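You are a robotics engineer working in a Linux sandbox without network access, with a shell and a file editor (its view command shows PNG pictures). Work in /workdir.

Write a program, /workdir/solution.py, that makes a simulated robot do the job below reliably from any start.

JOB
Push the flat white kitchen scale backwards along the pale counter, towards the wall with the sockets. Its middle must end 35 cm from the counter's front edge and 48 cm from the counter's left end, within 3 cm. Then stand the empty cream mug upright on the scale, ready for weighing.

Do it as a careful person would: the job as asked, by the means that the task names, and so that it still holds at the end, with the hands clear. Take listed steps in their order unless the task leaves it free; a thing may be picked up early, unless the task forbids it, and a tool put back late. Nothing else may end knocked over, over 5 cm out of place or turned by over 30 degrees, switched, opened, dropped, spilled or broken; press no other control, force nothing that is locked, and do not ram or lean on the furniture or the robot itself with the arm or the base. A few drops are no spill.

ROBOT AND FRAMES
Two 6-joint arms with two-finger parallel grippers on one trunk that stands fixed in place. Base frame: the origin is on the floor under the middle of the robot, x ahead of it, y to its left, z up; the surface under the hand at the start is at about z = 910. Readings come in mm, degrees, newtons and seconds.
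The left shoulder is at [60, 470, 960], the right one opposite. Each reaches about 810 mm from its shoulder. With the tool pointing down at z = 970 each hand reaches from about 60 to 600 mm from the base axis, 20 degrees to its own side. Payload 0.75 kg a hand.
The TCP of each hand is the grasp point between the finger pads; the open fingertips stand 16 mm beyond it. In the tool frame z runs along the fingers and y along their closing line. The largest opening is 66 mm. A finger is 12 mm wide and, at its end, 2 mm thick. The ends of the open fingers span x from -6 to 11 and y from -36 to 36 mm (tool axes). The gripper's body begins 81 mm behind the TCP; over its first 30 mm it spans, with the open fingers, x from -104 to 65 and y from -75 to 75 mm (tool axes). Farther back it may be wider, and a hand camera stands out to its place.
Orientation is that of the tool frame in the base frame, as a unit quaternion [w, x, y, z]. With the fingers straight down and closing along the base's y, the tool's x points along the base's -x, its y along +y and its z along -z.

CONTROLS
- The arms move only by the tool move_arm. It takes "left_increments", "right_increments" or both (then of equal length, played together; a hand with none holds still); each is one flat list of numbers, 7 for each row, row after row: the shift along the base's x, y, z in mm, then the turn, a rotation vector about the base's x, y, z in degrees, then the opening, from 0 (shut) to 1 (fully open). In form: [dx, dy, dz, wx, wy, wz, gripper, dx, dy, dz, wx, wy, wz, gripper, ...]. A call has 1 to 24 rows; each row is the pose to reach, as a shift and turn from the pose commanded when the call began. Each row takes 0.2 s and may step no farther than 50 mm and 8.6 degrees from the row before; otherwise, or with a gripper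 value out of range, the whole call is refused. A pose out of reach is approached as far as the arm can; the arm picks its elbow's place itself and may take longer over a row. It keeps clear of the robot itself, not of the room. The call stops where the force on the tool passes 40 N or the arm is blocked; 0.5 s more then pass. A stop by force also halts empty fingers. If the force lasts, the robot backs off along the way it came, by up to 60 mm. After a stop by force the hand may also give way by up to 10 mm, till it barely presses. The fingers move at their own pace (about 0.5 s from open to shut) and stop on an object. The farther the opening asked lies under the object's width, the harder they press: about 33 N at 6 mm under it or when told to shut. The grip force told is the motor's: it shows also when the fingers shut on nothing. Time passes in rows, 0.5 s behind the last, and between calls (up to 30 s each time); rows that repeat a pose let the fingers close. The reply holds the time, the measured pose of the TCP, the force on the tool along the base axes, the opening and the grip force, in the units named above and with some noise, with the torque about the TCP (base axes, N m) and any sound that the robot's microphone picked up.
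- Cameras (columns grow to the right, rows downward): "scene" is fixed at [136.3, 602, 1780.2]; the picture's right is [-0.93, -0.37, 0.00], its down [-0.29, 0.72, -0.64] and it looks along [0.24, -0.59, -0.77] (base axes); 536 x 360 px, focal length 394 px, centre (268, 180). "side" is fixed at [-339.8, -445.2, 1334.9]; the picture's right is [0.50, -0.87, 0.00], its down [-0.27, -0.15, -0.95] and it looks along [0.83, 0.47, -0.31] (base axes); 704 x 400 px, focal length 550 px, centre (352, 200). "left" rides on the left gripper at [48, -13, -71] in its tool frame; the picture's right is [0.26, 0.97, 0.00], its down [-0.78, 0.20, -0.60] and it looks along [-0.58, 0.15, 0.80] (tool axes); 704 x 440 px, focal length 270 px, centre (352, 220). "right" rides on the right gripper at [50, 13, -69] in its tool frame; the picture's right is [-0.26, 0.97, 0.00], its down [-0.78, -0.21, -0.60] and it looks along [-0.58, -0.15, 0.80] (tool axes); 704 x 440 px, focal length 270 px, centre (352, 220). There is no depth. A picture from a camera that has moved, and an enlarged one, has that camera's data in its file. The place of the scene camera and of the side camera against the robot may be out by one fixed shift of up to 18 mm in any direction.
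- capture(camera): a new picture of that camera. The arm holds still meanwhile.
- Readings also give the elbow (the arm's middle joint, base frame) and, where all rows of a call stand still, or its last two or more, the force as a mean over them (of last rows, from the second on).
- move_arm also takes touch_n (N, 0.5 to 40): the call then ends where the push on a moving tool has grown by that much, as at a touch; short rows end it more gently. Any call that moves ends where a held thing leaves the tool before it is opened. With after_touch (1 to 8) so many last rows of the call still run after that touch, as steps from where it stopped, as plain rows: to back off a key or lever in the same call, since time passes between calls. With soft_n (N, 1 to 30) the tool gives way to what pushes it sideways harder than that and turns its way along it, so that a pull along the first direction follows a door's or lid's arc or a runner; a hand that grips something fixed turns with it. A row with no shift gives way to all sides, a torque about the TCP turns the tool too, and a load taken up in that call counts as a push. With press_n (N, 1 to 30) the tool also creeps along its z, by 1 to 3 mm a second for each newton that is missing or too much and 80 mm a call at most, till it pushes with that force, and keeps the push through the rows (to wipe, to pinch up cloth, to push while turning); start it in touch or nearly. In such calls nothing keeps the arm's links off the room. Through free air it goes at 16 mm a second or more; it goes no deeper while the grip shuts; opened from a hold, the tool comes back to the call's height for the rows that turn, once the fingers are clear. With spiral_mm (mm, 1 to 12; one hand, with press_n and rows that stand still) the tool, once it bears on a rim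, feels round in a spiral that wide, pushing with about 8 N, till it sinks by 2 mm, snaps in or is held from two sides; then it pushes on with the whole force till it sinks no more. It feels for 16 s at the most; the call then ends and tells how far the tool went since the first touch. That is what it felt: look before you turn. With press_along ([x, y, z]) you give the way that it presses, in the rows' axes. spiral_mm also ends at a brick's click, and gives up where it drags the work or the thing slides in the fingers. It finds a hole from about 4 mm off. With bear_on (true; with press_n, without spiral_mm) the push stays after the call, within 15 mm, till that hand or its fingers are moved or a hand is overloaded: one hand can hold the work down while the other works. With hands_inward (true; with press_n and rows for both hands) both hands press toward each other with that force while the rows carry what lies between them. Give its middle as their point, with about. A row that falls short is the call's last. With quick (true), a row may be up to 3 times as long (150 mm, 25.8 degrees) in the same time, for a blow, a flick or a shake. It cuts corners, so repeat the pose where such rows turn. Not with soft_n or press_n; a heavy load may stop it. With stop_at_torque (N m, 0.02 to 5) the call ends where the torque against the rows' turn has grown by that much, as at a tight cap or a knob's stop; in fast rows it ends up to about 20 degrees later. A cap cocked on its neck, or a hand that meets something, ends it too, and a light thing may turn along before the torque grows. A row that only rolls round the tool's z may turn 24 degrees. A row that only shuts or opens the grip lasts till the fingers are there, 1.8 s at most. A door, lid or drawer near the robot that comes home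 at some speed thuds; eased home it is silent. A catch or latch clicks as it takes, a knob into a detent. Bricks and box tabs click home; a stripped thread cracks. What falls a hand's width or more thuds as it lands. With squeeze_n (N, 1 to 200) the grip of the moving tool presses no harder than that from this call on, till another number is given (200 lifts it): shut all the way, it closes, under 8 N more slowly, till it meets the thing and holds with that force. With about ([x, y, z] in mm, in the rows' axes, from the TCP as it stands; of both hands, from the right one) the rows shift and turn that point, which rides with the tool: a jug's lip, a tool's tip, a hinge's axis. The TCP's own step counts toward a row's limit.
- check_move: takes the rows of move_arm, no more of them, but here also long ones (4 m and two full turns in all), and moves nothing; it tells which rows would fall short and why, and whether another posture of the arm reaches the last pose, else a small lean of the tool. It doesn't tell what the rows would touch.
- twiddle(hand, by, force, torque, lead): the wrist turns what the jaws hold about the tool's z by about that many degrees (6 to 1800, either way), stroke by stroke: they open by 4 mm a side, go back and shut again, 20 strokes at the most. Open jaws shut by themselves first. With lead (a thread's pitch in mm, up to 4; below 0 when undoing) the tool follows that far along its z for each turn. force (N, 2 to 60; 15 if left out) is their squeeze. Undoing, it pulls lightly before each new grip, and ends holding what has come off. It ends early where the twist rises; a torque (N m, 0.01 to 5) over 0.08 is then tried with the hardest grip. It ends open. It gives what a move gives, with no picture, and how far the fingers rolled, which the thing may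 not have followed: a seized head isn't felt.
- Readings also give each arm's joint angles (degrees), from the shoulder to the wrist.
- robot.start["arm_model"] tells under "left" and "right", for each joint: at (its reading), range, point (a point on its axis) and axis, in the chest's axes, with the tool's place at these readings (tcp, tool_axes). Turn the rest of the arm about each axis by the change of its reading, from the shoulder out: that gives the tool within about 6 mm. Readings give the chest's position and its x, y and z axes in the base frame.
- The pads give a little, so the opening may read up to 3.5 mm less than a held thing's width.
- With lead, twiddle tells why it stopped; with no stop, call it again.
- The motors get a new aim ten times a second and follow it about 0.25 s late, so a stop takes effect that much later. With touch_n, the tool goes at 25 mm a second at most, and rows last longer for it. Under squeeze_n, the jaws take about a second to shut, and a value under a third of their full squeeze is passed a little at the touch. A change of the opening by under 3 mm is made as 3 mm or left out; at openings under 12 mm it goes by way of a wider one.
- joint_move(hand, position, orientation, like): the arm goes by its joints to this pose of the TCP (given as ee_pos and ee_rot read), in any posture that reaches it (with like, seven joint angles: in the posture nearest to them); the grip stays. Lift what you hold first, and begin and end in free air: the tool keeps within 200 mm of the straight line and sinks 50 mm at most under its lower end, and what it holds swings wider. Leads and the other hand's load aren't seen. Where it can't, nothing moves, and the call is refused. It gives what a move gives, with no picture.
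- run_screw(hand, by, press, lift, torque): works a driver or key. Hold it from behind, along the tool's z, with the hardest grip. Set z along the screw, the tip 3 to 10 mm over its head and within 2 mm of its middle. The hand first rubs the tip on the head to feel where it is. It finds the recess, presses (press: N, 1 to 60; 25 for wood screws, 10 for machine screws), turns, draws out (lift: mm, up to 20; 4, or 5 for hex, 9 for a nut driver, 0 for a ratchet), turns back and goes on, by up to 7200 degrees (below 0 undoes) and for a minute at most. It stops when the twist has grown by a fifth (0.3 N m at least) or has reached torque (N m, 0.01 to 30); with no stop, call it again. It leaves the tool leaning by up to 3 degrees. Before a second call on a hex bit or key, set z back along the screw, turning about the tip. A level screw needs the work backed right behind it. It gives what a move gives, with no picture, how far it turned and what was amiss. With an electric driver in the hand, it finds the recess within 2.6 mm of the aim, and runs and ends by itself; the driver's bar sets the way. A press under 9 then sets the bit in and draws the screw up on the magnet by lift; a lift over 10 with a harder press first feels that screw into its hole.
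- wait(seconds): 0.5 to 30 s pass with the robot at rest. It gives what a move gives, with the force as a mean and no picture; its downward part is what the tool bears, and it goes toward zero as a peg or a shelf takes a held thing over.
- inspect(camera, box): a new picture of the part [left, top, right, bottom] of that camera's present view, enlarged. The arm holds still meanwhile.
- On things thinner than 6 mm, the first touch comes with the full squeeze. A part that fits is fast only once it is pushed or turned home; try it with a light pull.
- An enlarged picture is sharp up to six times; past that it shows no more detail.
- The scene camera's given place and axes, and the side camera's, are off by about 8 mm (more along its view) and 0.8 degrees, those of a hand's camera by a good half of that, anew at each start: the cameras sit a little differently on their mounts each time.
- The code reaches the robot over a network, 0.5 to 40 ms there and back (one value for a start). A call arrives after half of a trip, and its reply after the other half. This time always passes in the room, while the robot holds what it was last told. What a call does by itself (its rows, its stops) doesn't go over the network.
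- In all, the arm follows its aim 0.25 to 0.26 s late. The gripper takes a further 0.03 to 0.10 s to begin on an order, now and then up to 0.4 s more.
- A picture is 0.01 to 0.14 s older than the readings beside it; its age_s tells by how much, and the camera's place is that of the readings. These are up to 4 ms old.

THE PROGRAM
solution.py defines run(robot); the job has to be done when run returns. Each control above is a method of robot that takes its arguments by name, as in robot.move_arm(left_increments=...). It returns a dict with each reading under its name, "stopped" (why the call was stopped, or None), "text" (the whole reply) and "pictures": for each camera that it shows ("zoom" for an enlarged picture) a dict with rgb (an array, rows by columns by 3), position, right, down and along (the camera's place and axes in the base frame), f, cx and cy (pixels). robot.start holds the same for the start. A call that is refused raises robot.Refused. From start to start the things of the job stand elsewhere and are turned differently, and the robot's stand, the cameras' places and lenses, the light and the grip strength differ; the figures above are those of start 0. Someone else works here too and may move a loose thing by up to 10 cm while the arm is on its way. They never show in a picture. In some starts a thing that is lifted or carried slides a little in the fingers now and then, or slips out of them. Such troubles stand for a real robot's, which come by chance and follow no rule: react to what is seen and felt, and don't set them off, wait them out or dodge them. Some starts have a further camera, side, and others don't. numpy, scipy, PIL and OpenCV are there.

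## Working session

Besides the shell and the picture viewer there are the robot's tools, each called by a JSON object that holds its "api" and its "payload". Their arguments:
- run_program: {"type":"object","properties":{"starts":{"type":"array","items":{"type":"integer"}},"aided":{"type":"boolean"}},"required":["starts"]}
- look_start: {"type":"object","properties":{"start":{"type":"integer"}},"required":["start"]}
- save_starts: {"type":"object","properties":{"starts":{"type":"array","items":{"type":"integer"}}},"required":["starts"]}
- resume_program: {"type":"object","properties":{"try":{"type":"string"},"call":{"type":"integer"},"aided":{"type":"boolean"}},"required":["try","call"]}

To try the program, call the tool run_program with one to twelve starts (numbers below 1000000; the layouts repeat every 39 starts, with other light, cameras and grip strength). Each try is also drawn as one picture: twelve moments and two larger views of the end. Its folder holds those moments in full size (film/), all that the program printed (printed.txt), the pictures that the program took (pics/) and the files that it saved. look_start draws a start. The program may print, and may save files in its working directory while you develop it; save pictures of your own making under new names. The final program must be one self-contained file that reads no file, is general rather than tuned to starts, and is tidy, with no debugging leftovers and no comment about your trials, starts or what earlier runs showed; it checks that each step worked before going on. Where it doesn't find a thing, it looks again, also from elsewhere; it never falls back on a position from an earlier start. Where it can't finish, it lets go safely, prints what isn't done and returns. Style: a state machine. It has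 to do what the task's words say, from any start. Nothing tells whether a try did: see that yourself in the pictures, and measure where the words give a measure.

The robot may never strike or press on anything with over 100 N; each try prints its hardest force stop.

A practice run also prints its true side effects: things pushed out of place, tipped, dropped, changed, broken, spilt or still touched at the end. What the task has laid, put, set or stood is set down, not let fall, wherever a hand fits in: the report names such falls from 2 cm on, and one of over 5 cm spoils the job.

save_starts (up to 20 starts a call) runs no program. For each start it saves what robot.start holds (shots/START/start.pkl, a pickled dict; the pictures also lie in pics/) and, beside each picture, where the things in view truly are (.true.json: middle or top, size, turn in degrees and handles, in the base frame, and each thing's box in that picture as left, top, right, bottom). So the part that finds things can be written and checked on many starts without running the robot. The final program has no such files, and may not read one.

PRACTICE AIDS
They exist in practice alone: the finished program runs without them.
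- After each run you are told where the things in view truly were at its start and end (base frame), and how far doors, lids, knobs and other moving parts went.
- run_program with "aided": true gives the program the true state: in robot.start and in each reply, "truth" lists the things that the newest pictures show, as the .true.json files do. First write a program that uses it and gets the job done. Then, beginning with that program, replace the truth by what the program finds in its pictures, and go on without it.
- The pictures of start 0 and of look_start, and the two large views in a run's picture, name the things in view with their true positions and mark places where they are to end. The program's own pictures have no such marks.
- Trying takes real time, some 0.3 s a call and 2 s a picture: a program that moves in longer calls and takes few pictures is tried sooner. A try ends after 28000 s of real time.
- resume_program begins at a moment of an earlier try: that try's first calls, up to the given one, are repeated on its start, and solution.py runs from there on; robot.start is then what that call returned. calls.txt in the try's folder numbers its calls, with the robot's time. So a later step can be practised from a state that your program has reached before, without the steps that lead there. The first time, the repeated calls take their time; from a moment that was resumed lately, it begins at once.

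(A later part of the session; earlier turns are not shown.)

```bash
cd /workdir; ls; ls dev runs | head -100; wc -l dev/p*.py; cat dev/build.sh
```

```text
dev
mont.py
pics
runs
shots
solution.py
start0
summ.py
v
dev:
base.py
build.sh
data.py
ed.py
exp1.py
exp2.py
exp3.py
exp4.py
harness.py
lag.py
m1.py
m2.py
m3.py
p1_head.py
p2_view.py
p3_scale.py
p4_corner.py
p5_mug.py
p6_arm.py
p7_plan.py
p8_job.py
show.py
t1.py
t10.py
t11.py
t12.py
t13.py
t14.py
t2.py
t3.py
t4.py
t5.py
t6.py
t7.py
t8.py
t9.py
tile.py
trace.py

runs:
002_start0
003_start0
004_start1
005_start1
005_start14
005_start6
006_start0
006_start14
007_start0
008_start12
008_start15
008_start17
008_start19
008_start2
008_start4
008_start7
008_start8
009_start0
009_start2
009_start3
  131 dev/p1_head.py
  128 dev/p2_view.py
  107 dev/p3_scale.py
   90 dev/p4_corner.py
  125 dev/p5_mug.py
  196 dev/p6_arm.py
  334 dev/p7_plan.py
  370 dev/p8_job.py
 1481 total
#!/bin/bash
cd /workdir
if [ "$1" = final ]; then cat dev/p[1-8]_*.py > solution.py; else cat dev/p[1-8]_*.py dev/harness.py dev/trace.py > solution.py; fi
python3 -c "import solution" && python3 -m pyflakes solution.py 2>/dev/null | head
```

```bash
cd /workdir; cat dev/p1*.py dev/p2*.py dev/p3*.py
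```

```text
"""Pushes the kitchen scale to its place on the counter, then stands the cream mug on it.

Lengths are in mm and angles in radians, in the base frame unless a name says otherwise.
The arms' readings are a little off, so every contact is aimed from a close picture in which
the thing itself shows how the hand really stands.
"""
from collections import Counter
from dataclasses import dataclass, replace
from itertools import permutations, product

import cv2
import numpy as np
from scipy.optimize import least_squares
from scipy.spatial.transform import Rotation

rad = np.radians
UP = np.array([0.0, 0.0, 1.0])

COUNTER_Z = 910.0
COUNTER_FRONT = 275.0
FREE_AIR_X, FREE_AIR_Z = 520.0, COUNTER_Z + 135.0

# The front edge is rounded: its middle lies this far behind the outline that shows from above.
EDGE_ROUNDING = 6.0
GOAL_FROM_CORNER = np.array([350.0 + EDGE_ROUNDING, -480.0])
GOAL_TOLERANCE = 30.0

# The scale's own axes: x from the display to the logo, y to the left, origin in its middle.
SCALE_HALF = np.array([110.0, 85.0])
SCALE_CORNER_RADIUS = 20.0
SCALE_Z = COUNTER_Z + 18.0
DISPLAY, DISPLAY_HALF = np.array([-86.0, 0.0]), np.array([12.0, 30.0])
BUTTON, BUTTON_RADIUS = np.array([-86.0, -55.0]), 8.8
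LOGO, LOGO_HALF = np.array([92.0, 0.0]), np.array([3.0, 20.5])

MUG_RADIUS, MUG_WALL, MUG_HEIGHT, HANDLE_REACH = 39.0, 4.0, 95.0, 77.0
MUG_DEPTH = 89.0

# Corners of the open finger on the tool's +y side: back root, back tip, front tip, front root.
FINGER = np.array([[18.0, 63.0, -42.0], [8.4, 33.0, 16.0], [-2.0, 33.0, 16.0], [-23.0, 38.5, -42.0]])
FULL_OPENING = 66.0

# How far a hand's camera may be from its reading: in height, and tilted about x and y.
CAMERA_SLACK = np.array([5.0, rad(3), rad(3)])


# ---------------------------------------------------------------- geometry

def turn(axis, angle):
    """Rotation matrices about the x (0), y (1) or z (2) axis."""
    angle = np.asarray(angle, float)
    i, j = (axis + 1) % 3, (axis + 2) % 3
    m = np.zeros(angle.shape + (3, 3))
    m[..., axis, axis] = 1.0
    m[..., i, i] = m[..., j, j] = np.cos(angle)
    m[..., j, i], m[..., i, j] = np.sin(angle), -np.sin(angle)
    return m


def rotation(vector):
    return Rotation.from_rotvec(vector).as_matrix()


def rotation_vector(matrix):
    return Rotation.from_matrix(matrix).as_rotvec()


def wrap(angle):
    return (angle + np.pi) % (2 * np.pi) - np.pi


def norm(v):
    return np.linalg.norm(v, axis=-1)


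def unit(v):
    return v / np.maximum(norm(v), 1e-9)[..., None]


def direction(angle):
    return np.stack([np.cos(angle), np.sin(angle)], -1)


def bearing(v):
    return np.arctan2(v[..., 1], v[..., 0])


def at_height(xy, z):
    xy = np.asarray(xy, float)
    return np.stack(np.broadcast_arrays(xy[..., 0], xy[..., 1], z), -1)


def grid(*axes):
    return np.stack(np.meshgrid(*axes, indexing="ij"), -1)


def span(half, step):
    count = int(round(half / step))
    return np.arange(-count, count + 1) * float(step)


@dataclass
class Place:
    """A position and a heading on the counter."""
    xy: np.ndarray
    yaw: float = 0.0

    def outward(self, local):
        return self.xy + np.asarray(local) @ turn(2, self.yaw)[:2, :2].T

    def inward(self, xy):
        return (np.asarray(xy) - self.xy) @ turn(2, self.yaw)[:2, :2]


@dataclass
class Mug(Place):
    """A standing mug: its axis, the bearing of its handle (None if unknown) and its rim's height."""
    rim: float = COUNTER_Z + MUG_HEIGHT

    def distance(self, points):
        above = points[..., 2] - self.rim
        body = np.hypot(np.maximum(norm(points[..., :2] - self.xy) - MUG_RADIUS, 0), np.maximum(above, 0))
        return np.minimum(body, self.handle_distance(points))

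    def handle_distance(self, points):
        if self.yaw is None:
            level = norm(points[..., :2] - self.xy) - HANDLE_REACH
        else:
            local = self.inward(points[..., :2])
            level = np.hypot(local[..., 0] - np.clip(local[..., 0], MUG_RADIUS, HANDLE_REACH - 6), local[..., 1]) - 6
        return np.hypot(np.maximum(level, 0), np.maximum(points[..., 2] - self.rim + 8, 0))

# ---------------------------------------------------------------- pictures

@dataclass
class View:
    """A picture with its camera. tone is the logarithm of the colours, which evens out the light;
    free is one where the picture may be used; pivot is the wrist, about which the camera's errors turn it."""
    tone: np.ndarray
    position: np.ndarray
    pivot: np.ndarray
    axes: np.ndarray
    focal: float
    centre: np.ndarray
    free: np.ndarray

    @classmethod
    def of(cls, picture):
        tone = np.log(np.asarray(picture["rgb"], np.float32) + 10.0)
        axes = np.array([picture["right"], picture["down"], picture["along"]], float).T
        position = np.array(picture["position"], float)
        return cls(tone, position, position, rotation(rotation_vector(axes)), picture["f"],
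                   np.array([picture["cx"], picture["cy"]]) - 0.5, np.ones(tone.shape[:2], np.float32))

    def corrected(self, shift, twist):
        turned, pivot = rotation(twist), self.pivot + shift
        return replace(self, position=pivot + turned @ (self.position - self.pivot), pivot=pivot, axes=turned @ self.axes)

    def project(self, points):
        local = (points - self.position) @ self.axes
        return self.centre + self.focal * local[..., :2] / np.maximum(local[..., 2:], 1e-3)

    def sees(self, points):
        return pick(self.free, self.project(points)) > 0.99

    def tones(self, points):
        return pick(self.tone, self.project(points))[self.sees(points)]

    def outline(self, points):
        return cv2.convexHull(np.clip(self.project(points.reshape(-1, 3)), -2e4, 2e4).astype(np.int32))

    def without(self, points):
        """The view with what lies within these points left out."""
        return replace(self, free=cv2.fillConvexPoly(self.free.copy(), self.outline(points), 0))

    def pixel_size(self, point):
        return float((point - self.position) @ self.axes[:, 2]) / self.focal


def pick(image, pixels):
    """The image's values at these pixels, zero outside it."""
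    flat = np.clip(pixels, -1e4, 1e4).reshape(-1, 2).astype(np.float32)
    rows = np.pad(flat, ((0, -len(flat) % 1024), (0, 0))).reshape(-1, 1024, 2)
    values = cv2.remap(image, rows, None, cv2.INTER_LINEAR)
    return values.reshape((-1,) + image.shape[2:])[:len(flat)].reshape(pixels.shape[:-1] + image.shape[2:])


def blur(image, sigma):
    return cv2.GaussianBlur(image, (0, 0), sigma)


def grey(tone):
    return tone.mean(-1)


def green(tone):
    return tone[..., 1] - (tone[..., 0] + tone[..., 2]) / 2


def yellow(tone):
    return (tone[..., 0] + tone[..., 1]) / 2 - tone[..., 2]


def peak_offset(before, peak, after):
    """Where a parabola through three samples peaks, from the middle one."""
    return np.clip(0.5 * (after - before) / np.maximum(2 * peak - before - after, 1e-9), -0.5, 0.5)


def across(view, points, tangents):
    """Pixels of points on a contour and the contour's normals in the picture."""
    pixels = view.project(points)
    along = unit(view.project(points + 0.5 * tangents) - pixels)
    return pixels, np.stack([along[..., 1], -along[..., 0]], -1)


def steps(image, pixels, normals, width=1.0):
    return pick(image, pixels + width * normals) - pick(image, pixels - width * normals)


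def nearest_edges(response, pixels, normals, reach):
    """Where the response peaks along each normal, within reach pixels, and how strongly."""
    offsets = span(reach + 0.5, 0.5)
    values = response(pixels[:, None] + offsets[:, None] * normals[:, None], normals[:, None])
    best = 1 + np.argmax((values * np.exp(-0.5 * (offsets / reach) ** 2))[:, 1:-1], 1)
    before, peak, after = (values[np.arange(len(best)), best + k] for k in (-1, 0, 1))
    return pixels + (offsets[best] + 0.5 * peak_offset(before, peak, after))[:, None] * normals, peak


def finger_contour():
    """Points and tangents on the fingers' outlines near their tips, the finger to their right."""
    points, tangents = [], []
    for side in (1, -1):
        root, back, front, toe = FINGER * [1, side, 1]
        for a, b, reach in ((back, root, 0.5), (front, back, 0.8), (front, toe, 0.4)):
            sense = -side if b is toe else side
            for share in np.linspace(0.2 if b is back else 0.04, reach, 9):
                points.append(a + share * (b - a))
                tangents.append(sense * unit(b - a))
    return np.array(points), np.array(tangents)


def mount_shift(view):
    """How far a hand's camera (a view in tool axes) is off its mount, from the open fingers; or None."""
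    image = grey(blur(view.tone, 1.0))
    points, tangents = finger_contour()
    shifts = grid(span(14, 1.25), span(12, 1.25), span(16, 2)).reshape(-1, 3)
    pixels, normals = across(view, points - shifts[:, None], tangents)
    score = np.minimum(steps(image, pixels, normals, 3.5), 0.6).mean(1)
    shift = shifts[np.argmax(score)]
    for reach in (4, 2):
        pixels, normals = across(view, points - shift, tangents)
        edges, strength = nearest_edges(lambda p, n: steps(image, p, n), pixels, normals, reach)
        weight = np.clip(strength / 0.3, 0, 1)
        fit = least_squares(lambda s: weight * ((view.project(points - s) - edges) * normals).sum(1),
                            shift, loss="cauchy")
        shift = fit.x
    agree = ((strength > 0.2) & (np.abs(fit.fun) < 1.5)).reshape(6, -1).mean(1)
    return shift if agree.min() > 0.5 and agree.mean() > 0.8 else None



# ---------------------------------------------------------------- finding the scale

def scale_outline(count=48, margin=0.0):
    ring = direction((np.arange(count) + 0.5) * 2 * np.pi / count)
    return np.sign(ring) * (SCALE_HALF - SCALE_CORNER_RADIUS) + (SCALE_CORNER_RADIUS + margin) * ring


def scale_print(local, softness):
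    """How dark and how green the scale's top is at these points of it."""
    def box(middle, half):
        return np.prod(1 / (1 + np.exp(np.clip((np.abs(local - middle) - half) / softness, -30, 30))), -1)

    def disc(middle, radius):
        return 1 / (1 + np.exp(np.clip((norm(local - middle) - radius) / softness, -30, 30)))

    display, digits = box(DISPLAY, DISPLAY_HALF), box(DISPLAY, [7.0, 15.0])
    dark = (0.35 * display + 0.4 * digits + 1.2 * disc(BUTTON, BUTTON_RADIUS) - 0.5 * disc(BUTTON, 3.5)
            + 0.35 * box(LOGO, LOGO_HALF))
    return dark.astype(np.float32), display.astype(np.float32)


def correlate(image, template):
    return cv2.matchTemplate(np.ascontiguousarray(image, np.float32), template, cv2.TM_CCOEFF_NORMED)


def scale_candidates(view, around, reach):
    """Likely places of the scale with their scores, by its green display with the dark button beside it."""
    step, middle = 2.5, DISPLAY + [0.0, -17.0]
    smooth = blur(view.tone, 0.7)
    cells = around + grid(span(reach[0], step), span(reach[1], step))
    pixels = view.project(at_height(cells, SCALE_Z))
    free = (pick(view.free, pixels) > 0.99).astype(np.float32)
    greenness = green(pick(smooth, pixels)) * free
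    greenness = free * (blur(greenness, 3) / (blur(free, 3) + 1e-3) - blur(greenness, 16) / (blur(free, 16) + 1e-3))
    peaks = np.argwhere((greenness == cv2.dilate(greenness, np.ones((15, 15)))) & (greenness > 0.005))
    dark, display = scale_print(middle + grid(span(17.5, step), span(55, step)), 1.0)
    window = middle + grid(span(17.5 + 10, step), span(55 + 25, step)) - DISPLAY
    yaws = rad(np.arange(-180, 180, 6))
    found = []
    for peak in sorted(map(tuple, peaks), key=lambda p: -greenness[p])[:25]:
        points = cells[peak] + np.einsum("kij,abj->kabi", turn(2, yaws)[:, :2, :2], window)
        tones = pick(smooth, view.project(at_height(points, SCALE_Z)))
        scores = np.array([correlate(-grey(t), dark) + correlate(green(t), display) for t in tones]) / 2
        k, i, j = np.unravel_index(np.argmax(scores), scores.shape)
        offset = (np.array([i, j]) - (np.array(scores.shape[1:]) - 1) / 2) * step
        found.append((scores[k, i, j], Place(Place(cells[peak], yaws[k]).outward(offset - DISPLAY), yaws[k])))
    return sorted(found, key=lambda f: -f[0])


# Marks on the scale's top: middle, height, half size of the patch round it, blur for matching.
SCALE_MARKS = {"left end": (DISPLAY + [0, 28], SCALE_Z, (17, 9), 1.0),
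               "right end": (DISPLAY - [0, 26], SCALE_Z, (17, 7.5), 1.0),
               "button": (BUTTON, SCALE_Z + 1.8, (13, 13), 1.0),
               "logo": (LOGO, SCALE_Z, (9, 30), 2.0)}


def mark_point(scale, name):
    return at_height(scale.outward(SCALE_MARKS[name][0]), SCALE_MARKS[name][1])


def match_mark(view, scale, name, reach):
    """The pixel at which one of the scale's marks lies, within reach mm of its expected place; or None."""
    middle, height, half, smoothing = SCALE_MARKS[name]
    step, size = 0.5, view.pixel_size(mark_point(scale, name))
    window = middle + grid(span(half[0] + reach, step), span(half[1] + reach, step))
    pixels = view.project(at_height(scale.outward(window), height))
    dark, _ = scale_print(middle + grid(span(half[0], step), span(half[1], step)), max(0.35, 0.55 * size))
    scores = correlate(blur(-grey(pick(view.tone, pixels)), smoothing), dark)
    covered = (pick(view.free, pixels) < 0.99).astype(np.float32)
    scores[cv2.matchTemplate(covered, np.ones_like(dark), cv2.TM_CCORR) > 0.5] = -1
    i, j = np.unravel_index(np.argmax(scores), scores.shape)
    if not (0 < i < len(scores) - 1 and 0 < j < len(scores[0]) - 1 and scores[i, j] > 0.6):
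        return None
    cell = np.array([i + peak_offset(*scores[i - 1:i + 2, j]), j + peak_offset(*scores[i, j - 1:j + 2])])
    return view.project(at_height(scale.outward(middle + (cell - (np.array(scores.shape) - 1) / 2) * step), height))


def mark_errors(view, scale, marks):
    noise = 0.2 + 0.1 / abs(view.pixel_size(at_height(scale.xy, SCALE_Z)))
    return np.concatenate([view.project(mark_point(scale, name)) - pixel for name, pixel in marks.items()]) / noise


def fit_scale(view, scale):
    """Refines the scale's place and the camera's height and tilt together.

    Gives the corrected view, the place and the pixels of the marks that were found; or None."""
    def unpack(p):
        return view.corrected(p[3] * UP, [p[4], p[5], 0.0]), Place(p[:2], p[2])

    p = np.array([*scale.xy, scale.yaw, 0.0, 0.0, 0.0])
    for reaches in ((9, 9, 9, 0), (3, 3, 3, 22), (2, 2, 2, 3)):
        marks = {name: match_mark(*unpack(p), name, reach) for name, reach in zip(SCALE_MARKS, reaches) if reach}
        marks = {name: pixel for name, pixel in marks.items() if pixel is not None}
        if len(marks) < 2:
            return None
        fit = least_squares(lambda p: np.concatenate([mark_errors(*unpack(p), marks), p[3:] / CAMERA_SLACK]),
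                            p, x_scale=[1, 1, 0.01, 1, 0.01, 0.01])
        p = fit.x
    return (*unpack(p), marks) if len(marks) > 2 and fit.cost < 15 else None


def find_scale(view, around, reach):
    """The best fit of the scale in a hand's picture, or None."""
    fits = [fit_scale(view, place) for score, place in scale_candidates(view, around, reach)[:3] if score > 0.4]
    return max(filter(None, fits), key=lambda fit: len(fit[2]), default=None)
```

```bash
cd /workdir; cat dev/p4*.py dev/p5*.py dev/p6*.py
```

```text
# ---------------------------------------------------------------- finding the counter's corner

def edge_contrast(smooth, pixels, normals):
    """The change of colour across a contour; soft shading counts for little."""
    return steps(smooth, pixels, normals, 1.6) - 0.15 * steps(smooth, pixels, normals, 6.0)


def edge_map(view, smooth, frame, xs, ys, axis):
    """For points of the counter's plane: how surely an edge along one of the frame's axes passes there,
    with plain counter inside it, and whether the point is in sight."""
    pixels, normals = across(view, at_height(frame.outward(grid(xs, ys)), COUNTER_Z), turn(2, frame.yaw)[:, axis])
    seen = (pick(view.free, pixels + 6 * normals) > 0.99) & (pick(view.free, pixels - 14 * normals) > 0.99)
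    change, inside = (norm(cv2.blur(step * seen[..., None], (1, 5) if axis == 0 else (5, 1))) for step in
                      (edge_contrast(smooth, pixels, normals), steps(smooth, pixels - 9 * normals, normals, 4.5)))
    return np.clip((change - 0.025) / 0.05, 0, 1) * np.clip((0.2 - inside) / 0.1, 0, 1) * seen, seen


def share(sure, seen, axis, least):
    return sure.sum(axis) / np.maximum(seen.sum(axis), least)


def find_front(view, smooth, scale):
    """A point and the heading of the counter's front edge: the first long edge in front of the scale."""
    xs, ys, yaws = np.arange(-500.0, -20.0, 2.0), np.arange(-150.0, 400.0, 5.0), rad(span(10, 0.5))
    lines = np.array([share(*edge_map(view, smooth, Place(scale.xy, yaw), xs, ys, 1), 1, 40) for yaw in yaws])
    strong = np.flatnonzero(lines.max(0) > max(0.6, 0.75 * lines.max()))
    if not len(strong):
        return None
    near = slice(max(strong[-1] - 9, 0), strong[-1] + 1)
    k, i = np.unravel_index(np.argmax(blur(lines, 1.0)[:, near]), lines[:, near].shape)
    return Place(Place(scale.xy, yaws[k]).outward([xs[near][i], 0.0]), yaws[k])


def find_corner(view, smooth, front, mugs):
    """Where the front edge ends, to the left of the mugs, and another edge runs back from it; or None."""
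    ys = np.arange(150.0, 900.0, 2.0)
    sure, seen = edge_map(view, smooth, front, span(8, 2), ys, 1)
    runs, known = sure.max(0) * seen.all(0), seen.all(0)
    before = np.array([share(runs[max(j - 45, 0):j], known[max(j - 45, 0):j], 0, 20) for j in range(len(ys))])
    after = np.array([share(runs[j + 5:j + 85], known[j + 5:j + 85], 0, 25) for j in range(len(ys))])
    ends = share(*edge_map(view, smooth, front, np.arange(15.0, 200.0, 5.0), ys, 0), 0, 16)
    score = blur((ends + 0.5 * before - 0.5 * after)[None], 1.0)[0]
    score[ys < max((front.inward(mug.xy)[1] + 15 for mug in mugs), default=0)] = 0
    return Place(front.outward([0.0, ys[np.argmax(score)]]), front.yaw) if score.max() > 0.85 else None


def measure_counter(read, view, scale, marks, mugs):
    """Fits the scale, the counter's two edges and the camera together; the robot faces the counter squarely.

    read is the view as it was taken, view the one corrected by the scale's marks.
    Gives the view, the scale, the corner and how many mm the scale's distance from it may be off; or None."""
    tilt = np.array([view.pivot[2] - read.pivot[2], *rotation_vector(view.axes @ read.axes.T)[:2]])
    view = view.without(at_height(scale.outward(scale_outline(margin=8)), [[COUNTER_Z], [SCALE_Z]]))
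    for mug in mugs:
        view = view.without(mug_body(mug))
    smooth = blur(view.tone, 0.8)
    front = find_front(view, smooth, scale)
    corner = front and find_corner(view, smooth, front, mugs)
    if corner is None:
        return None
    local = np.concatenate([grid([0.0], -np.arange(15.0, 700.0, 8.0))[0], grid(np.arange(20.0, 260.0, 5.0), [0.0])[:, 0]])
    on_front = local[:, 0] == 0
    tangents = np.where(on_front[:, None], [0.0, 1.0, 0.0], [1.0, 0.0, 0.0])

    def unpack(p):
        return view.corrected(p[5] * UP, [p[6], p[7], 0.0]).corrected(0.0, p[8] * UP), Place(p[:2], p[2]), p[3:5]

    def errors(p):
        seen, place, xy = unpack(p)
        misses = weight * ((seen.project(at_height(xy + local, COUNTER_Z)) - edges) * normals).sum(1)
        return np.concatenate([0.5 * np.arctan(misses), mark_errors(seen, place, marks), (p[5:8] + tilt) / CAMERA_SLACK])

    squared = Place(view.pivot[:2], corner.yaw)
    p = np.array([*squared.xy + squared.inward(scale.xy), scale.yaw - corner.yaw,
                  *squared.xy + squared.inward(corner.xy), 0.0, 0.0, 0.0, -corner.yaw])
    for reach in (4, 2):
        pixels, normals = across(unpack(p)[0], at_height(p[3:5] + local, COUNTER_Z), tangents)
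        edges, strength = nearest_edges(lambda q, n: norm(edge_contrast(smooth, q, n)), pixels, normals, reach)
        free = pick(view.free, pixels + 5 * normals) * pick(view.free, pixels - 5 * normals) > 0.99
        weight = np.clip((strength - 0.03) / 0.06, 0, 1) * free
        fit = least_squares(errors, p, x_scale=[1, 1, 0.01, 1, 1, 1, 0.01, 0.01, 0.01])
        p = fit.x
    good = (weight > 0.3) & (np.abs(fit.fun[:len(local)]) < 0.4)
    if any(good[part].sum() < max(least, 0.5 * free[part].sum()) for part, least in ((on_front, 20), (~on_front, 10))):
        return None
    spread = np.linalg.inv(fit.jac.T @ fit.jac)
    seen, place, xy = unpack(p)
    return replace(seen, free=read.free), place, xy, np.sqrt(np.trace(spread[:2, :2] + spread[3:5, 3:5] - 2 * spread[:2, 3:5]))


# ---------------------------------------------------------------- finding the mugs

RING = direction(np.arange(48) * 2 * np.pi / 48)


def rim_candidates(view, around, reach, height):
    """Middles of circles as wide as a mug's rim at this height, the roundest first."""
    step = 1.5
    cells = around + grid(span(reach[0] + 45, step), span(reach[1] + 45, step))
    pixels = view.project(at_height(cells, height))
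    free = cv2.erode((pick(view.free, pixels) > 0.99).astype(np.float32), np.ones((5, 5)))
    dx, dy = np.gradient(blur(pick(view.tone, pixels), 1.0), axis=(0, 1))
    weight = free / ((dx ** 2 + dy ** 2).sum(-1) + 0.02 ** 2)
    offsets = grid(span(45, step), span(45, step))
    band = np.exp(-0.5 * ((norm(offsets) - MUG_RADIUS + MUG_WALL / 2) / 2.5) ** 2)
    band, twice = band / band.sum(), 2 * bearing(offsets)
    score = (cv2.filter2D((dx ** 2 - dy ** 2).sum(-1) * weight, -1, band * np.cos(twice))
             + cv2.filter2D((2 * dx * dy).sum(-1) * weight, -1, band * np.sin(twice)))
    score /= np.maximum(cv2.filter2D(free, -1, band), 0.6)
    peaks = np.argwhere((score == cv2.dilate(score, np.ones((15, 15)))) & (score > 0.15))
    return sorted(((score[tuple(p)], cells[tuple(p)]) for p in peaks), key=lambda c: -c[0])[:8]


def mug_body(mug):
    return at_height(mug.xy + (MUG_RADIUS + 2) * RING, [[mug.rim], [mug.rim - MUG_HEIGHT]])


def counter_tones(view, mug):
    points = at_height(mug.xy + np.concatenate([r * RING for r in (55, 80, 105, 130, 155)]), COUNTER_Z)
    return view.without(mug_body(mug)).tones(points[points[:, 0] > COUNTER_FRONT + 15])


def mug_kind(view, mug):
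    """Tells "cream" from "other" mugs by their colours against the counter's; None if it is no mug."""
    around = counter_tones(view, mug)
    inside = view.tones(at_height(mug.xy + np.concatenate([r * RING for r in (24, 28, 32)]), mug.rim))
    outside = view.tones(at_height(mug.xy + MUG_RADIUS * RING, [[mug.rim - 4], [mug.rim - 25], [mug.rim - 50]]))
    if min(len(around), len(inside), len(outside)) < 20:
        return None
    creamy = np.percentile(yellow(inside), 25) - np.median(yellow(around))
    bluish = np.median(yellow(around)) - np.percentile(yellow(outside), 8)
    if creamy > 0.06 and bluish < 0.07:
        return "cream"
    return "other" if creamy > -0.08 and bluish > 0.13 and np.median(grey(inside)) < np.median(grey(around)) else None


def find_handle(view, mug, sign):
    """The bearing of a handle that is more (sign 1) or less (-1) yellow than what lies beside it; or None."""
    angles = rad(np.arange(0, 360, 3))
    arc = np.array([[48, 12], [54, 13], [60, 16], [66, 23], [70, 33], [71, 45]])
    local = arc[:, None, :1] * [1, 0] + np.array([0, 13, -13])[:, None] * [0, 1]
    points = at_height(mug.xy + np.einsum("kij,abj->kabi", turn(2, angles)[:, :2, :2], local), mug.rim - arc[:, 1:])
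    tint = sign * pick(yellow(blur(view.tone, 1.0)), view.project(points))
    seen = view.without(mug_body(mug)).sees(points).all(-1)
    ridge = tint[..., 0] - (tint[..., 1:].max(-1) + tint[..., 1:].mean(-1)) / 2
    score = blur(np.tile(share(np.clip(ridge, -0.2, 0.2) * seen, seen, 1, 4), 3)[None], 1.5)[0, len(angles):-len(angles)]
    best = np.argmax(score)
    elsewhere = np.abs(wrap(angles - angles[best])) > rad(25)
    clear = score[best] > max(0.03, 2.2 * score[elsewhere].max()) and (seen.sum(1) >= 3).mean() > 0.6
    return wrap(angles[best]) if clear else None


def mug_contour(eye, mug):
    """Points and tangents of the edges that a mug shows to an eye, and which of them lie inside it.

    The tangents run so that the mug's middle is on the same side of all of them."""
    radial, tangents = at_height(RING, 0.0), at_height(RING @ [[0, -1], [1, 0]], 0.0)
    lip = at_height(mug.xy, mug.rim - MUG_WALL / 2) + (MUG_RADIUS - MUG_WALL / 2) * radial
    near_side = ((eye - lip) * radial).sum(1) > 0
    lip = lip + np.where(near_side, -1, 1)[:, None] * MUG_WALL / 2 * unit(np.cross(eye - lip, tangents))
    floor = at_height(mug.xy + (MUG_RADIUS - MUG_WALL) * RING, mug.rim - MUG_DEPTH)
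    crossing = floor + (eye - floor) * MUG_DEPTH / (eye[2] - floor[0, 2])
    in_sight = norm(crossing[:, :2] - mug.xy) < MUG_RADIUS - 2.5 * MUG_WALL
    parts = [(lip, tangents, near_side), (floor[in_sight], tangents[in_sight], np.ones(in_sight.sum(), bool))]
    offset = eye[:2] - mug.xy
    if norm(offset) > 2 * MUG_RADIUS:
        for side in (1, -1):
            flank = mug.xy + MUG_RADIUS * direction(bearing(offset) + side * np.arccos(MUG_RADIUS / norm(offset)))
            parts.append((at_height(flank, mug.rim - np.arange(10.0, 80.0, 7.0)), np.tile(-side * UP, (10, 1)), np.zeros(10, bool)))
    return map(np.concatenate, zip(*parts))


def fit_mug(view, mug):
    """Refines a mug's place and the camera's height and tilt together. Gives view and mug, or None."""
    def unpack(p):
        return view.corrected(p[2] * UP, [p[3], p[4], 0.0]), replace(mug, xy=p[:2])

    def response(pixels, normals):
        return np.where(inner[:, None], 0.5 * steps(grey(smooth), pixels, normals, 1.2), -steps(creaminess, pixels, normals, 1.2))

    def errors(p):
        misses = ((unpack(p)[0].project(points + at_height(p[:2] - now.xy, 0.0)) - edges) * normals).sum(1)
        return np.concatenate([np.arctan(weight * misses / (0.6 + 0.4 / size)), p[2:] / CAMERA_SLACK])

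    size = view.pixel_size(at_height(mug.xy, mug.rim))
    smooth = blur(view.tone, max(0.8, 0.6 / size))
    creaminess = np.tanh((yellow(smooth) - np.median(yellow(counter_tones(view, mug))) - 0.06) / 0.06) * 0.06
    p = np.array([*mug.xy, 0.0, 0.0, 0.0])
    for reach in (6.0, 4.0, 2.0):
        seen, now = unpack(p)
        points, tangents, inner = mug_contour(seen.position, now)
        pixels, normals = across(seen, points, tangents)
        edges, strength = nearest_edges(response, pixels, normals, max(reach / size, 2.0))
        free = pick(view.free, pixels + 3 * normals) * pick(view.free, pixels - 3 * normals) > 0.99
        weight = np.clip(strength / 0.04, 0, 1) * free
        fit = least_squares(errors, p, x_scale=[1, 1, 1, 0.01, 0.01])
        p = fit.x
    good = ((weight > 0.4) & (np.abs(fit.fun[:len(weight)]) < 0.7))[:len(RING)]
    return unpack(p) if good.sum() > max(18, 0.6 * free[:len(RING)].sum()) else None


def find_mugs(view, scale, around, reach):
    """The standing mugs in a picture, as pairs of kind and mug, the clearest first."""
    found = []
    for score, xy in rim_candidates(view, around, reach, COUNTER_Z + MUG_HEIGHT):
        mug = Mug(xy, None)
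        if scale is not None and (np.abs(scale.inward(xy)) < SCALE_HALF).all():
            score, xy = (rim_candidates(view, xy, (10, 10), SCALE_Z + MUG_HEIGHT) or [(0.0, xy)])[0]
            mug = Mug(xy, None, SCALE_Z + MUG_HEIGHT)
        kind = mug_kind(view, mug) if score > 0.5 else None
        if kind and all(norm(mug.xy - other.xy) > 1.7 * MUG_RADIUS for _, other in found):
            found.append((kind, replace(mug, yaw=find_handle(view, mug, 1 if kind == "cream" else -1))))
    return found

# ---------------------------------------------------------------- the arms

def tool_axes(heading, tilt):
    """Fingers closing level, pointing along the heading and leaning by tilt from straight down."""
    return turn(2, heading) @ turn(1, np.pi - np.asarray(tilt, float))


def box_edges(low, high, spacing=14.0):
    corners = grid(*zip(low, high)).reshape(-1, 3)
    return np.unique(np.concatenate([np.linspace(a, b, 2 + int(norm(b - a) / spacing))
                                     for a in corners for b in corners if (a < b).sum() == 1 and (a <= b).all()]), axis=0)


def finger_points(opening):
    tip, root = box_edges([-2, 0, 16], [9, 2, 17]), box_edges([-25, 6, -43], [29, 29, -42], 60)
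    points = np.concatenate([np.linspace(tip, root, 5).reshape(-1, 3), box_edges([-20, 7, -76], [20, 29, -60], 60)])
    points = points + [0, opening / 2, 0]
    return np.concatenate([points, points * [1, -1, 1]])


def body_points(camera):
    return np.concatenate([box_edges([-20, -76, -100], [22, 76, -78], 20), box_edges(camera - 12, camera + 12, 30),
                           box_edges([-104, -22, -135], [-30, 22, -92], 40), box_edges([-30, -30, -215], [30, 30, -130], 90)])


def placed(points, position, axes):
    """Points given in tool axes, for each of the tool's poses."""
    return np.asarray(position)[..., None, :] + points @ np.swapaxes(axes, -1, -2)


def between(first, last, step):
    """Poses on the straight way from one pose to another, at most step mm and step / 6 degrees apart."""
    shift, twist = last[0] - first[0], rotation_vector(last[1] @ first[1].T)
    count = int(np.ceil(max(norm(shift) / step, norm(twist) / rad(step / 6), 1)))
    return [(first[0] + k / count * shift, rotation(k / count * twist) @ first[1]) for k in range(1, count + 1)]


class Arm:
    """One arm's geometry and state. Joints: waist, shoulder, elbow, forearm roll, wrist pitch, wrist roll.

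    Its joints and poses are the true ones, as far as they are known: the readings plus the error seen in pictures."""
    PLAY = rad([0.1, 0.85, 0.45, 0.15, 0.2, 0.15])

    def __init__(self, name, start):
        model = start["arm_model"][name]
        points = np.array(model["point"]) + start["chest position"]
        upper = points[3] - points[1]
        self.name, self.side = name, 1 if name == "left" else -1
        self.shoulder = points[1]
        self.upper, self.fore = norm(upper), norm(points[5] - points[3])
        self.hand = norm(np.array(model["tcp"]) - model["point"][5])
        self.crank = np.arccos(upper[2] / self.upper) * np.sign(upper[0]) - rad(model["at"][1])
        self.limits = rad(np.delete(model["range"], 2, 0))
        self.limits[4, 0] = rad(10)
        self.error, self.lag, self.sag = np.zeros((3, 6))
        self.opening, self.calibrated = FULL_OPENING, False
        self.read(start)
        self.aim = self.reading
        camera = View.of(start["pictures"][name])
        self.camera = replace(camera, position=(camera.position - self.position) @ self.axes, axes=self.axes.T @ camera.axes)
        self.body = body_points(self.camera.position)
        self.view(start["pictures"][name])

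    def read(self, reply):
        w, x, y, z = reply[self.name + "_ee_rot"]
        self.reading = np.array(reply[self.name + "_ee_pos"], float), Rotation.from_quat([x, y, z, w]).as_matrix()
        self.width = reply[self.name + "_width"]
        self.joints = self.solve(*self.reading)[0] + self.error
        self.position, self.axes = self.pose(self.joints)

    def view(self, picture):
        """A picture of this hand's camera, placed by the arm's pose. The first good one sets the camera's mount."""
        camera = replace(self.camera, tone=View.of(picture).tone)
        shift = None if self.calibrated or self.width < FULL_OPENING - 2 else mount_shift(camera)
        if shift is not None:
            self.camera, self.calibrated = replace(camera, position=camera.position + shift), True
        return replace(camera, position=self.position + self.axes @ self.camera.position, axes=self.axes @ camera.axes,
                       pivot=self.position, free=self.free_picture(self.width, 3 if self.calibrated else 20))

    def trust(self, view):
        """Learns the joints' errors from a view of the present pose that was corrected by what it shows."""
        self.axes = view.axes @ self.camera.axes.T
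        self.position = view.position - self.axes @ self.camera.position
        self.joints = self.solve(self.position, self.axes)[0]
        self.error = self.joints - self.solve(*self.reading)[0]

    def hull(self, opening=FULL_OPENING):
        return np.concatenate([finger_points(opening), self.body])

    def arm_joints(self, wrist):
        """The first three joints for a place of the wrist, and the reach left over there."""
        d = wrist - self.shoulder
        full = self.upper + self.fore
        length = np.clip(norm(d), 60.0, full - 0.1)
        inner = np.arccos((self.upper ** 2 + length ** 2 - self.fore ** 2) / (2 * self.upper * length))
        bend = np.arccos((length ** 2 - self.upper ** 2 - self.fore ** 2) / (2 * self.upper * self.fore))
        lean = np.arctan2(norm(d[..., :2]), d[..., 2]) - inner
        return np.stack([bearing(d), lean - self.crank, bend + self.crank], -1), full - norm(d)

    def solve(self, position, axes):
        """Joints for tool poses, and the room they leave: mm of reach or degrees to a joint's end."""
        first, spare = self.arm_joints(position - self.hand * axes[..., 2])
        m = np.swapaxes(turn(2, first[..., 0]) @ turn(1, first[..., 1] + first[..., 2]), -1, -2) @ axes
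        last = np.stack([np.arctan2(m[..., 1, 2], m[..., 0, 2]), np.arccos(np.clip(m[..., 2, 2], -1, 1)),
                         np.arctan2(m[..., 2, 1], -m[..., 2, 0])], -1)
        joints = np.concatenate([first, last], -1)
        read = joints - self.error
        ends = np.degrees(np.minimum(read - self.limits[:, 0], self.limits[:, 1] - read).min(-1))
        return joints, np.minimum(spare, 3 * ends)

    def pose(self, joints):
        q = np.moveaxis(joints, -1, 0)
        waist = turn(2, q[0])
        fore = waist @ turn(1, q[1] + q[2])
        axes = fore @ turn(2, q[3]) @ turn(1, q[4]) @ turn(2, q[5])
        elbow = self.shoulder + self.upper * (waist @ turn(1, q[1] + self.crank))[..., 2]
        return elbow + self.fore * fore[..., 2] + self.hand * axes[..., 2], axes

    def line(self, position, axes, step=25.0):
        """Joints along a straight way to a pose."""
        return np.array([self.solve(*pose)[0] for pose in between((self.position, self.axes), (position, axes), step)])

    def swing(self, position, axes):
        """Joints along a way to a pose on which the hand stays in the free air over the counter's front."""
        share = np.linspace(0, 1, 200)[:, None]
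        wrist = (1 - share) * (self.position - self.hand * self.axes[:, 2]) + share * (position - self.hand * axes[:, 2])
        joints = self.joints + share * (self.solve(position, axes)[0] - self.joints)
        joints[:, :3] = self.arm_joints(wrist)[0]
        hull = placed(self.hull(), *self.pose(joints))
        for axis, sense, excess in ((2, 1, FREE_AIR_Z - hull[..., 2].min(1)), (0, -1, hull[..., 0].max(1) - FREE_AIR_X)):
            allowed = (1 - share[:, 0]) * max(excess[0], 0) + share[:, 0] * max(excess[-1], 0)
            wrist[:, axis] += sense * np.maximum(excess - allowed, 0)
        joints[:, :3] = self.arm_joints(wrist)[0]
        places, turns = self.pose(joints)
        effort = np.maximum(norm(np.diff(places, axis=0)) / 36, norm(rotation_vector(turns[1:] @ turns[:-1].swapaxes(1, 2))) / rad(6))
        effort = np.concatenate([[0], np.cumsum(effort + 1e-9)])
        count = int(np.ceil(effort[-1])) + 1
        marks = np.minimum(np.arange(1, count + 1) - 0.5, count - 1) / (count - 1) * effort[-1]
        return np.stack([np.interp(marks, effort, column) for column in joints.T], -1)

    def aims(self, path):
        """The poses to command for a path, each joint led by its sag and by the play that friction leaves."""
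        aims, last = [self.aim], self.joints
        for joints in path:
            self.lag = np.clip(self.lag + 8 * (joints - last), -self.PLAY, self.PLAY)
            aims += between(aims[-1], self.pose(joints - self.error + self.lag + self.sag), 48.0)
            last = joints
        return aims[1:]

    def rows(self, aims):
        """The flat rows of one move_arm call."""
        (origin, origin_axes), self.aim = self.aim, aims[-1]
        return [float(number) for position, axes in aims for number in
                (*(position - origin), *np.degrees(rotation_vector(axes @ origin_axes.T)), self.opening / FULL_OPENING)]

    def learn_sag(self):
        self.sag = self.solve(*self.aim)[0] - self.solve(*self.reading)[0] - self.lag

    def free_picture(self, opening, slack):
        """One where the camera's picture isn't covered by the fingers."""
        free = np.ones(self.camera.free.shape, np.uint8)
        for side in (1, -1):
            finger = FINGER + [0, (opening - FULL_OPENING) / 2, 0]
            points = np.concatenate([finger, finger[[0, 0, 3, 3]] + [[4, 0, -4], [0, 0, -25], [-2, 0, -6], [5, 0, -50]]])
            cv2.fillConvexPoly(free, self.camera.outline(points * [1, side, 1]), 0)
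        return cv2.erode(free, np.ones((2 * slack + 1,) * 2, np.uint8)).astype(np.float32)

    def margins(self, positions, axes, points):
        """By how many degrees these points would lie clear of the fingers and the picture's border, for each pose."""
        camera = self.camera
        free = np.pad(self.free_picture(self.width, 0)[1:-1, 1:-1], 1).astype(np.uint8)
        pixels = camera.project((points - positions[:, None]) @ axes)
        stretch = (1 + (norm(pixels - camera.centre) / camera.focal) ** 2) ** 0.8
        return np.degrees(pick(cv2.distanceTransform(free, cv2.DIST_L2, 3), pixels) / camera.focal / stretch)

    def easy(self, positions, axes):
        """Those of the poses that the arm takes with ease."""
        joints, spare = self.solve(positions, axes)
        keep = (spare > 15) & (np.abs(joints[:, 3]) < rad(100)) & (np.abs(joints[:, 5]) < rad(160))
        return positions[keep], axes[keep]

    def lookouts(self, target, low, high, count=200000):
        """Poses with the camera in a box, looking more or less at the target."""
        random = np.random.default_rng(0)
        eyes = random.uniform(low, high, (count, 3))
        along = unit(unit(target - eyes) + random.normal(0, 0.25, (count, 3)))
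        right = unit(np.cross(along, at_height(direction(random.uniform(-np.pi, np.pi, count)), 0.0)))
        axes = np.stack([right, np.cross(along, right), along], -1) @ self.camera.axes.T
        return self.easy(eyes - axes @ self.camera.position, axes)

    def poses_over(self, position, axes, low, high, count=20000):
        """Poses over a given one by low to high mm, turned only a little against it."""
        random = np.random.default_rng(0)
        return self.easy(position + random.uniform([-120, -120, low], [120, 120, high], (count, 3)),
                         rotation(random.normal(0, rad(9), (count, 3))) @ axes)
```

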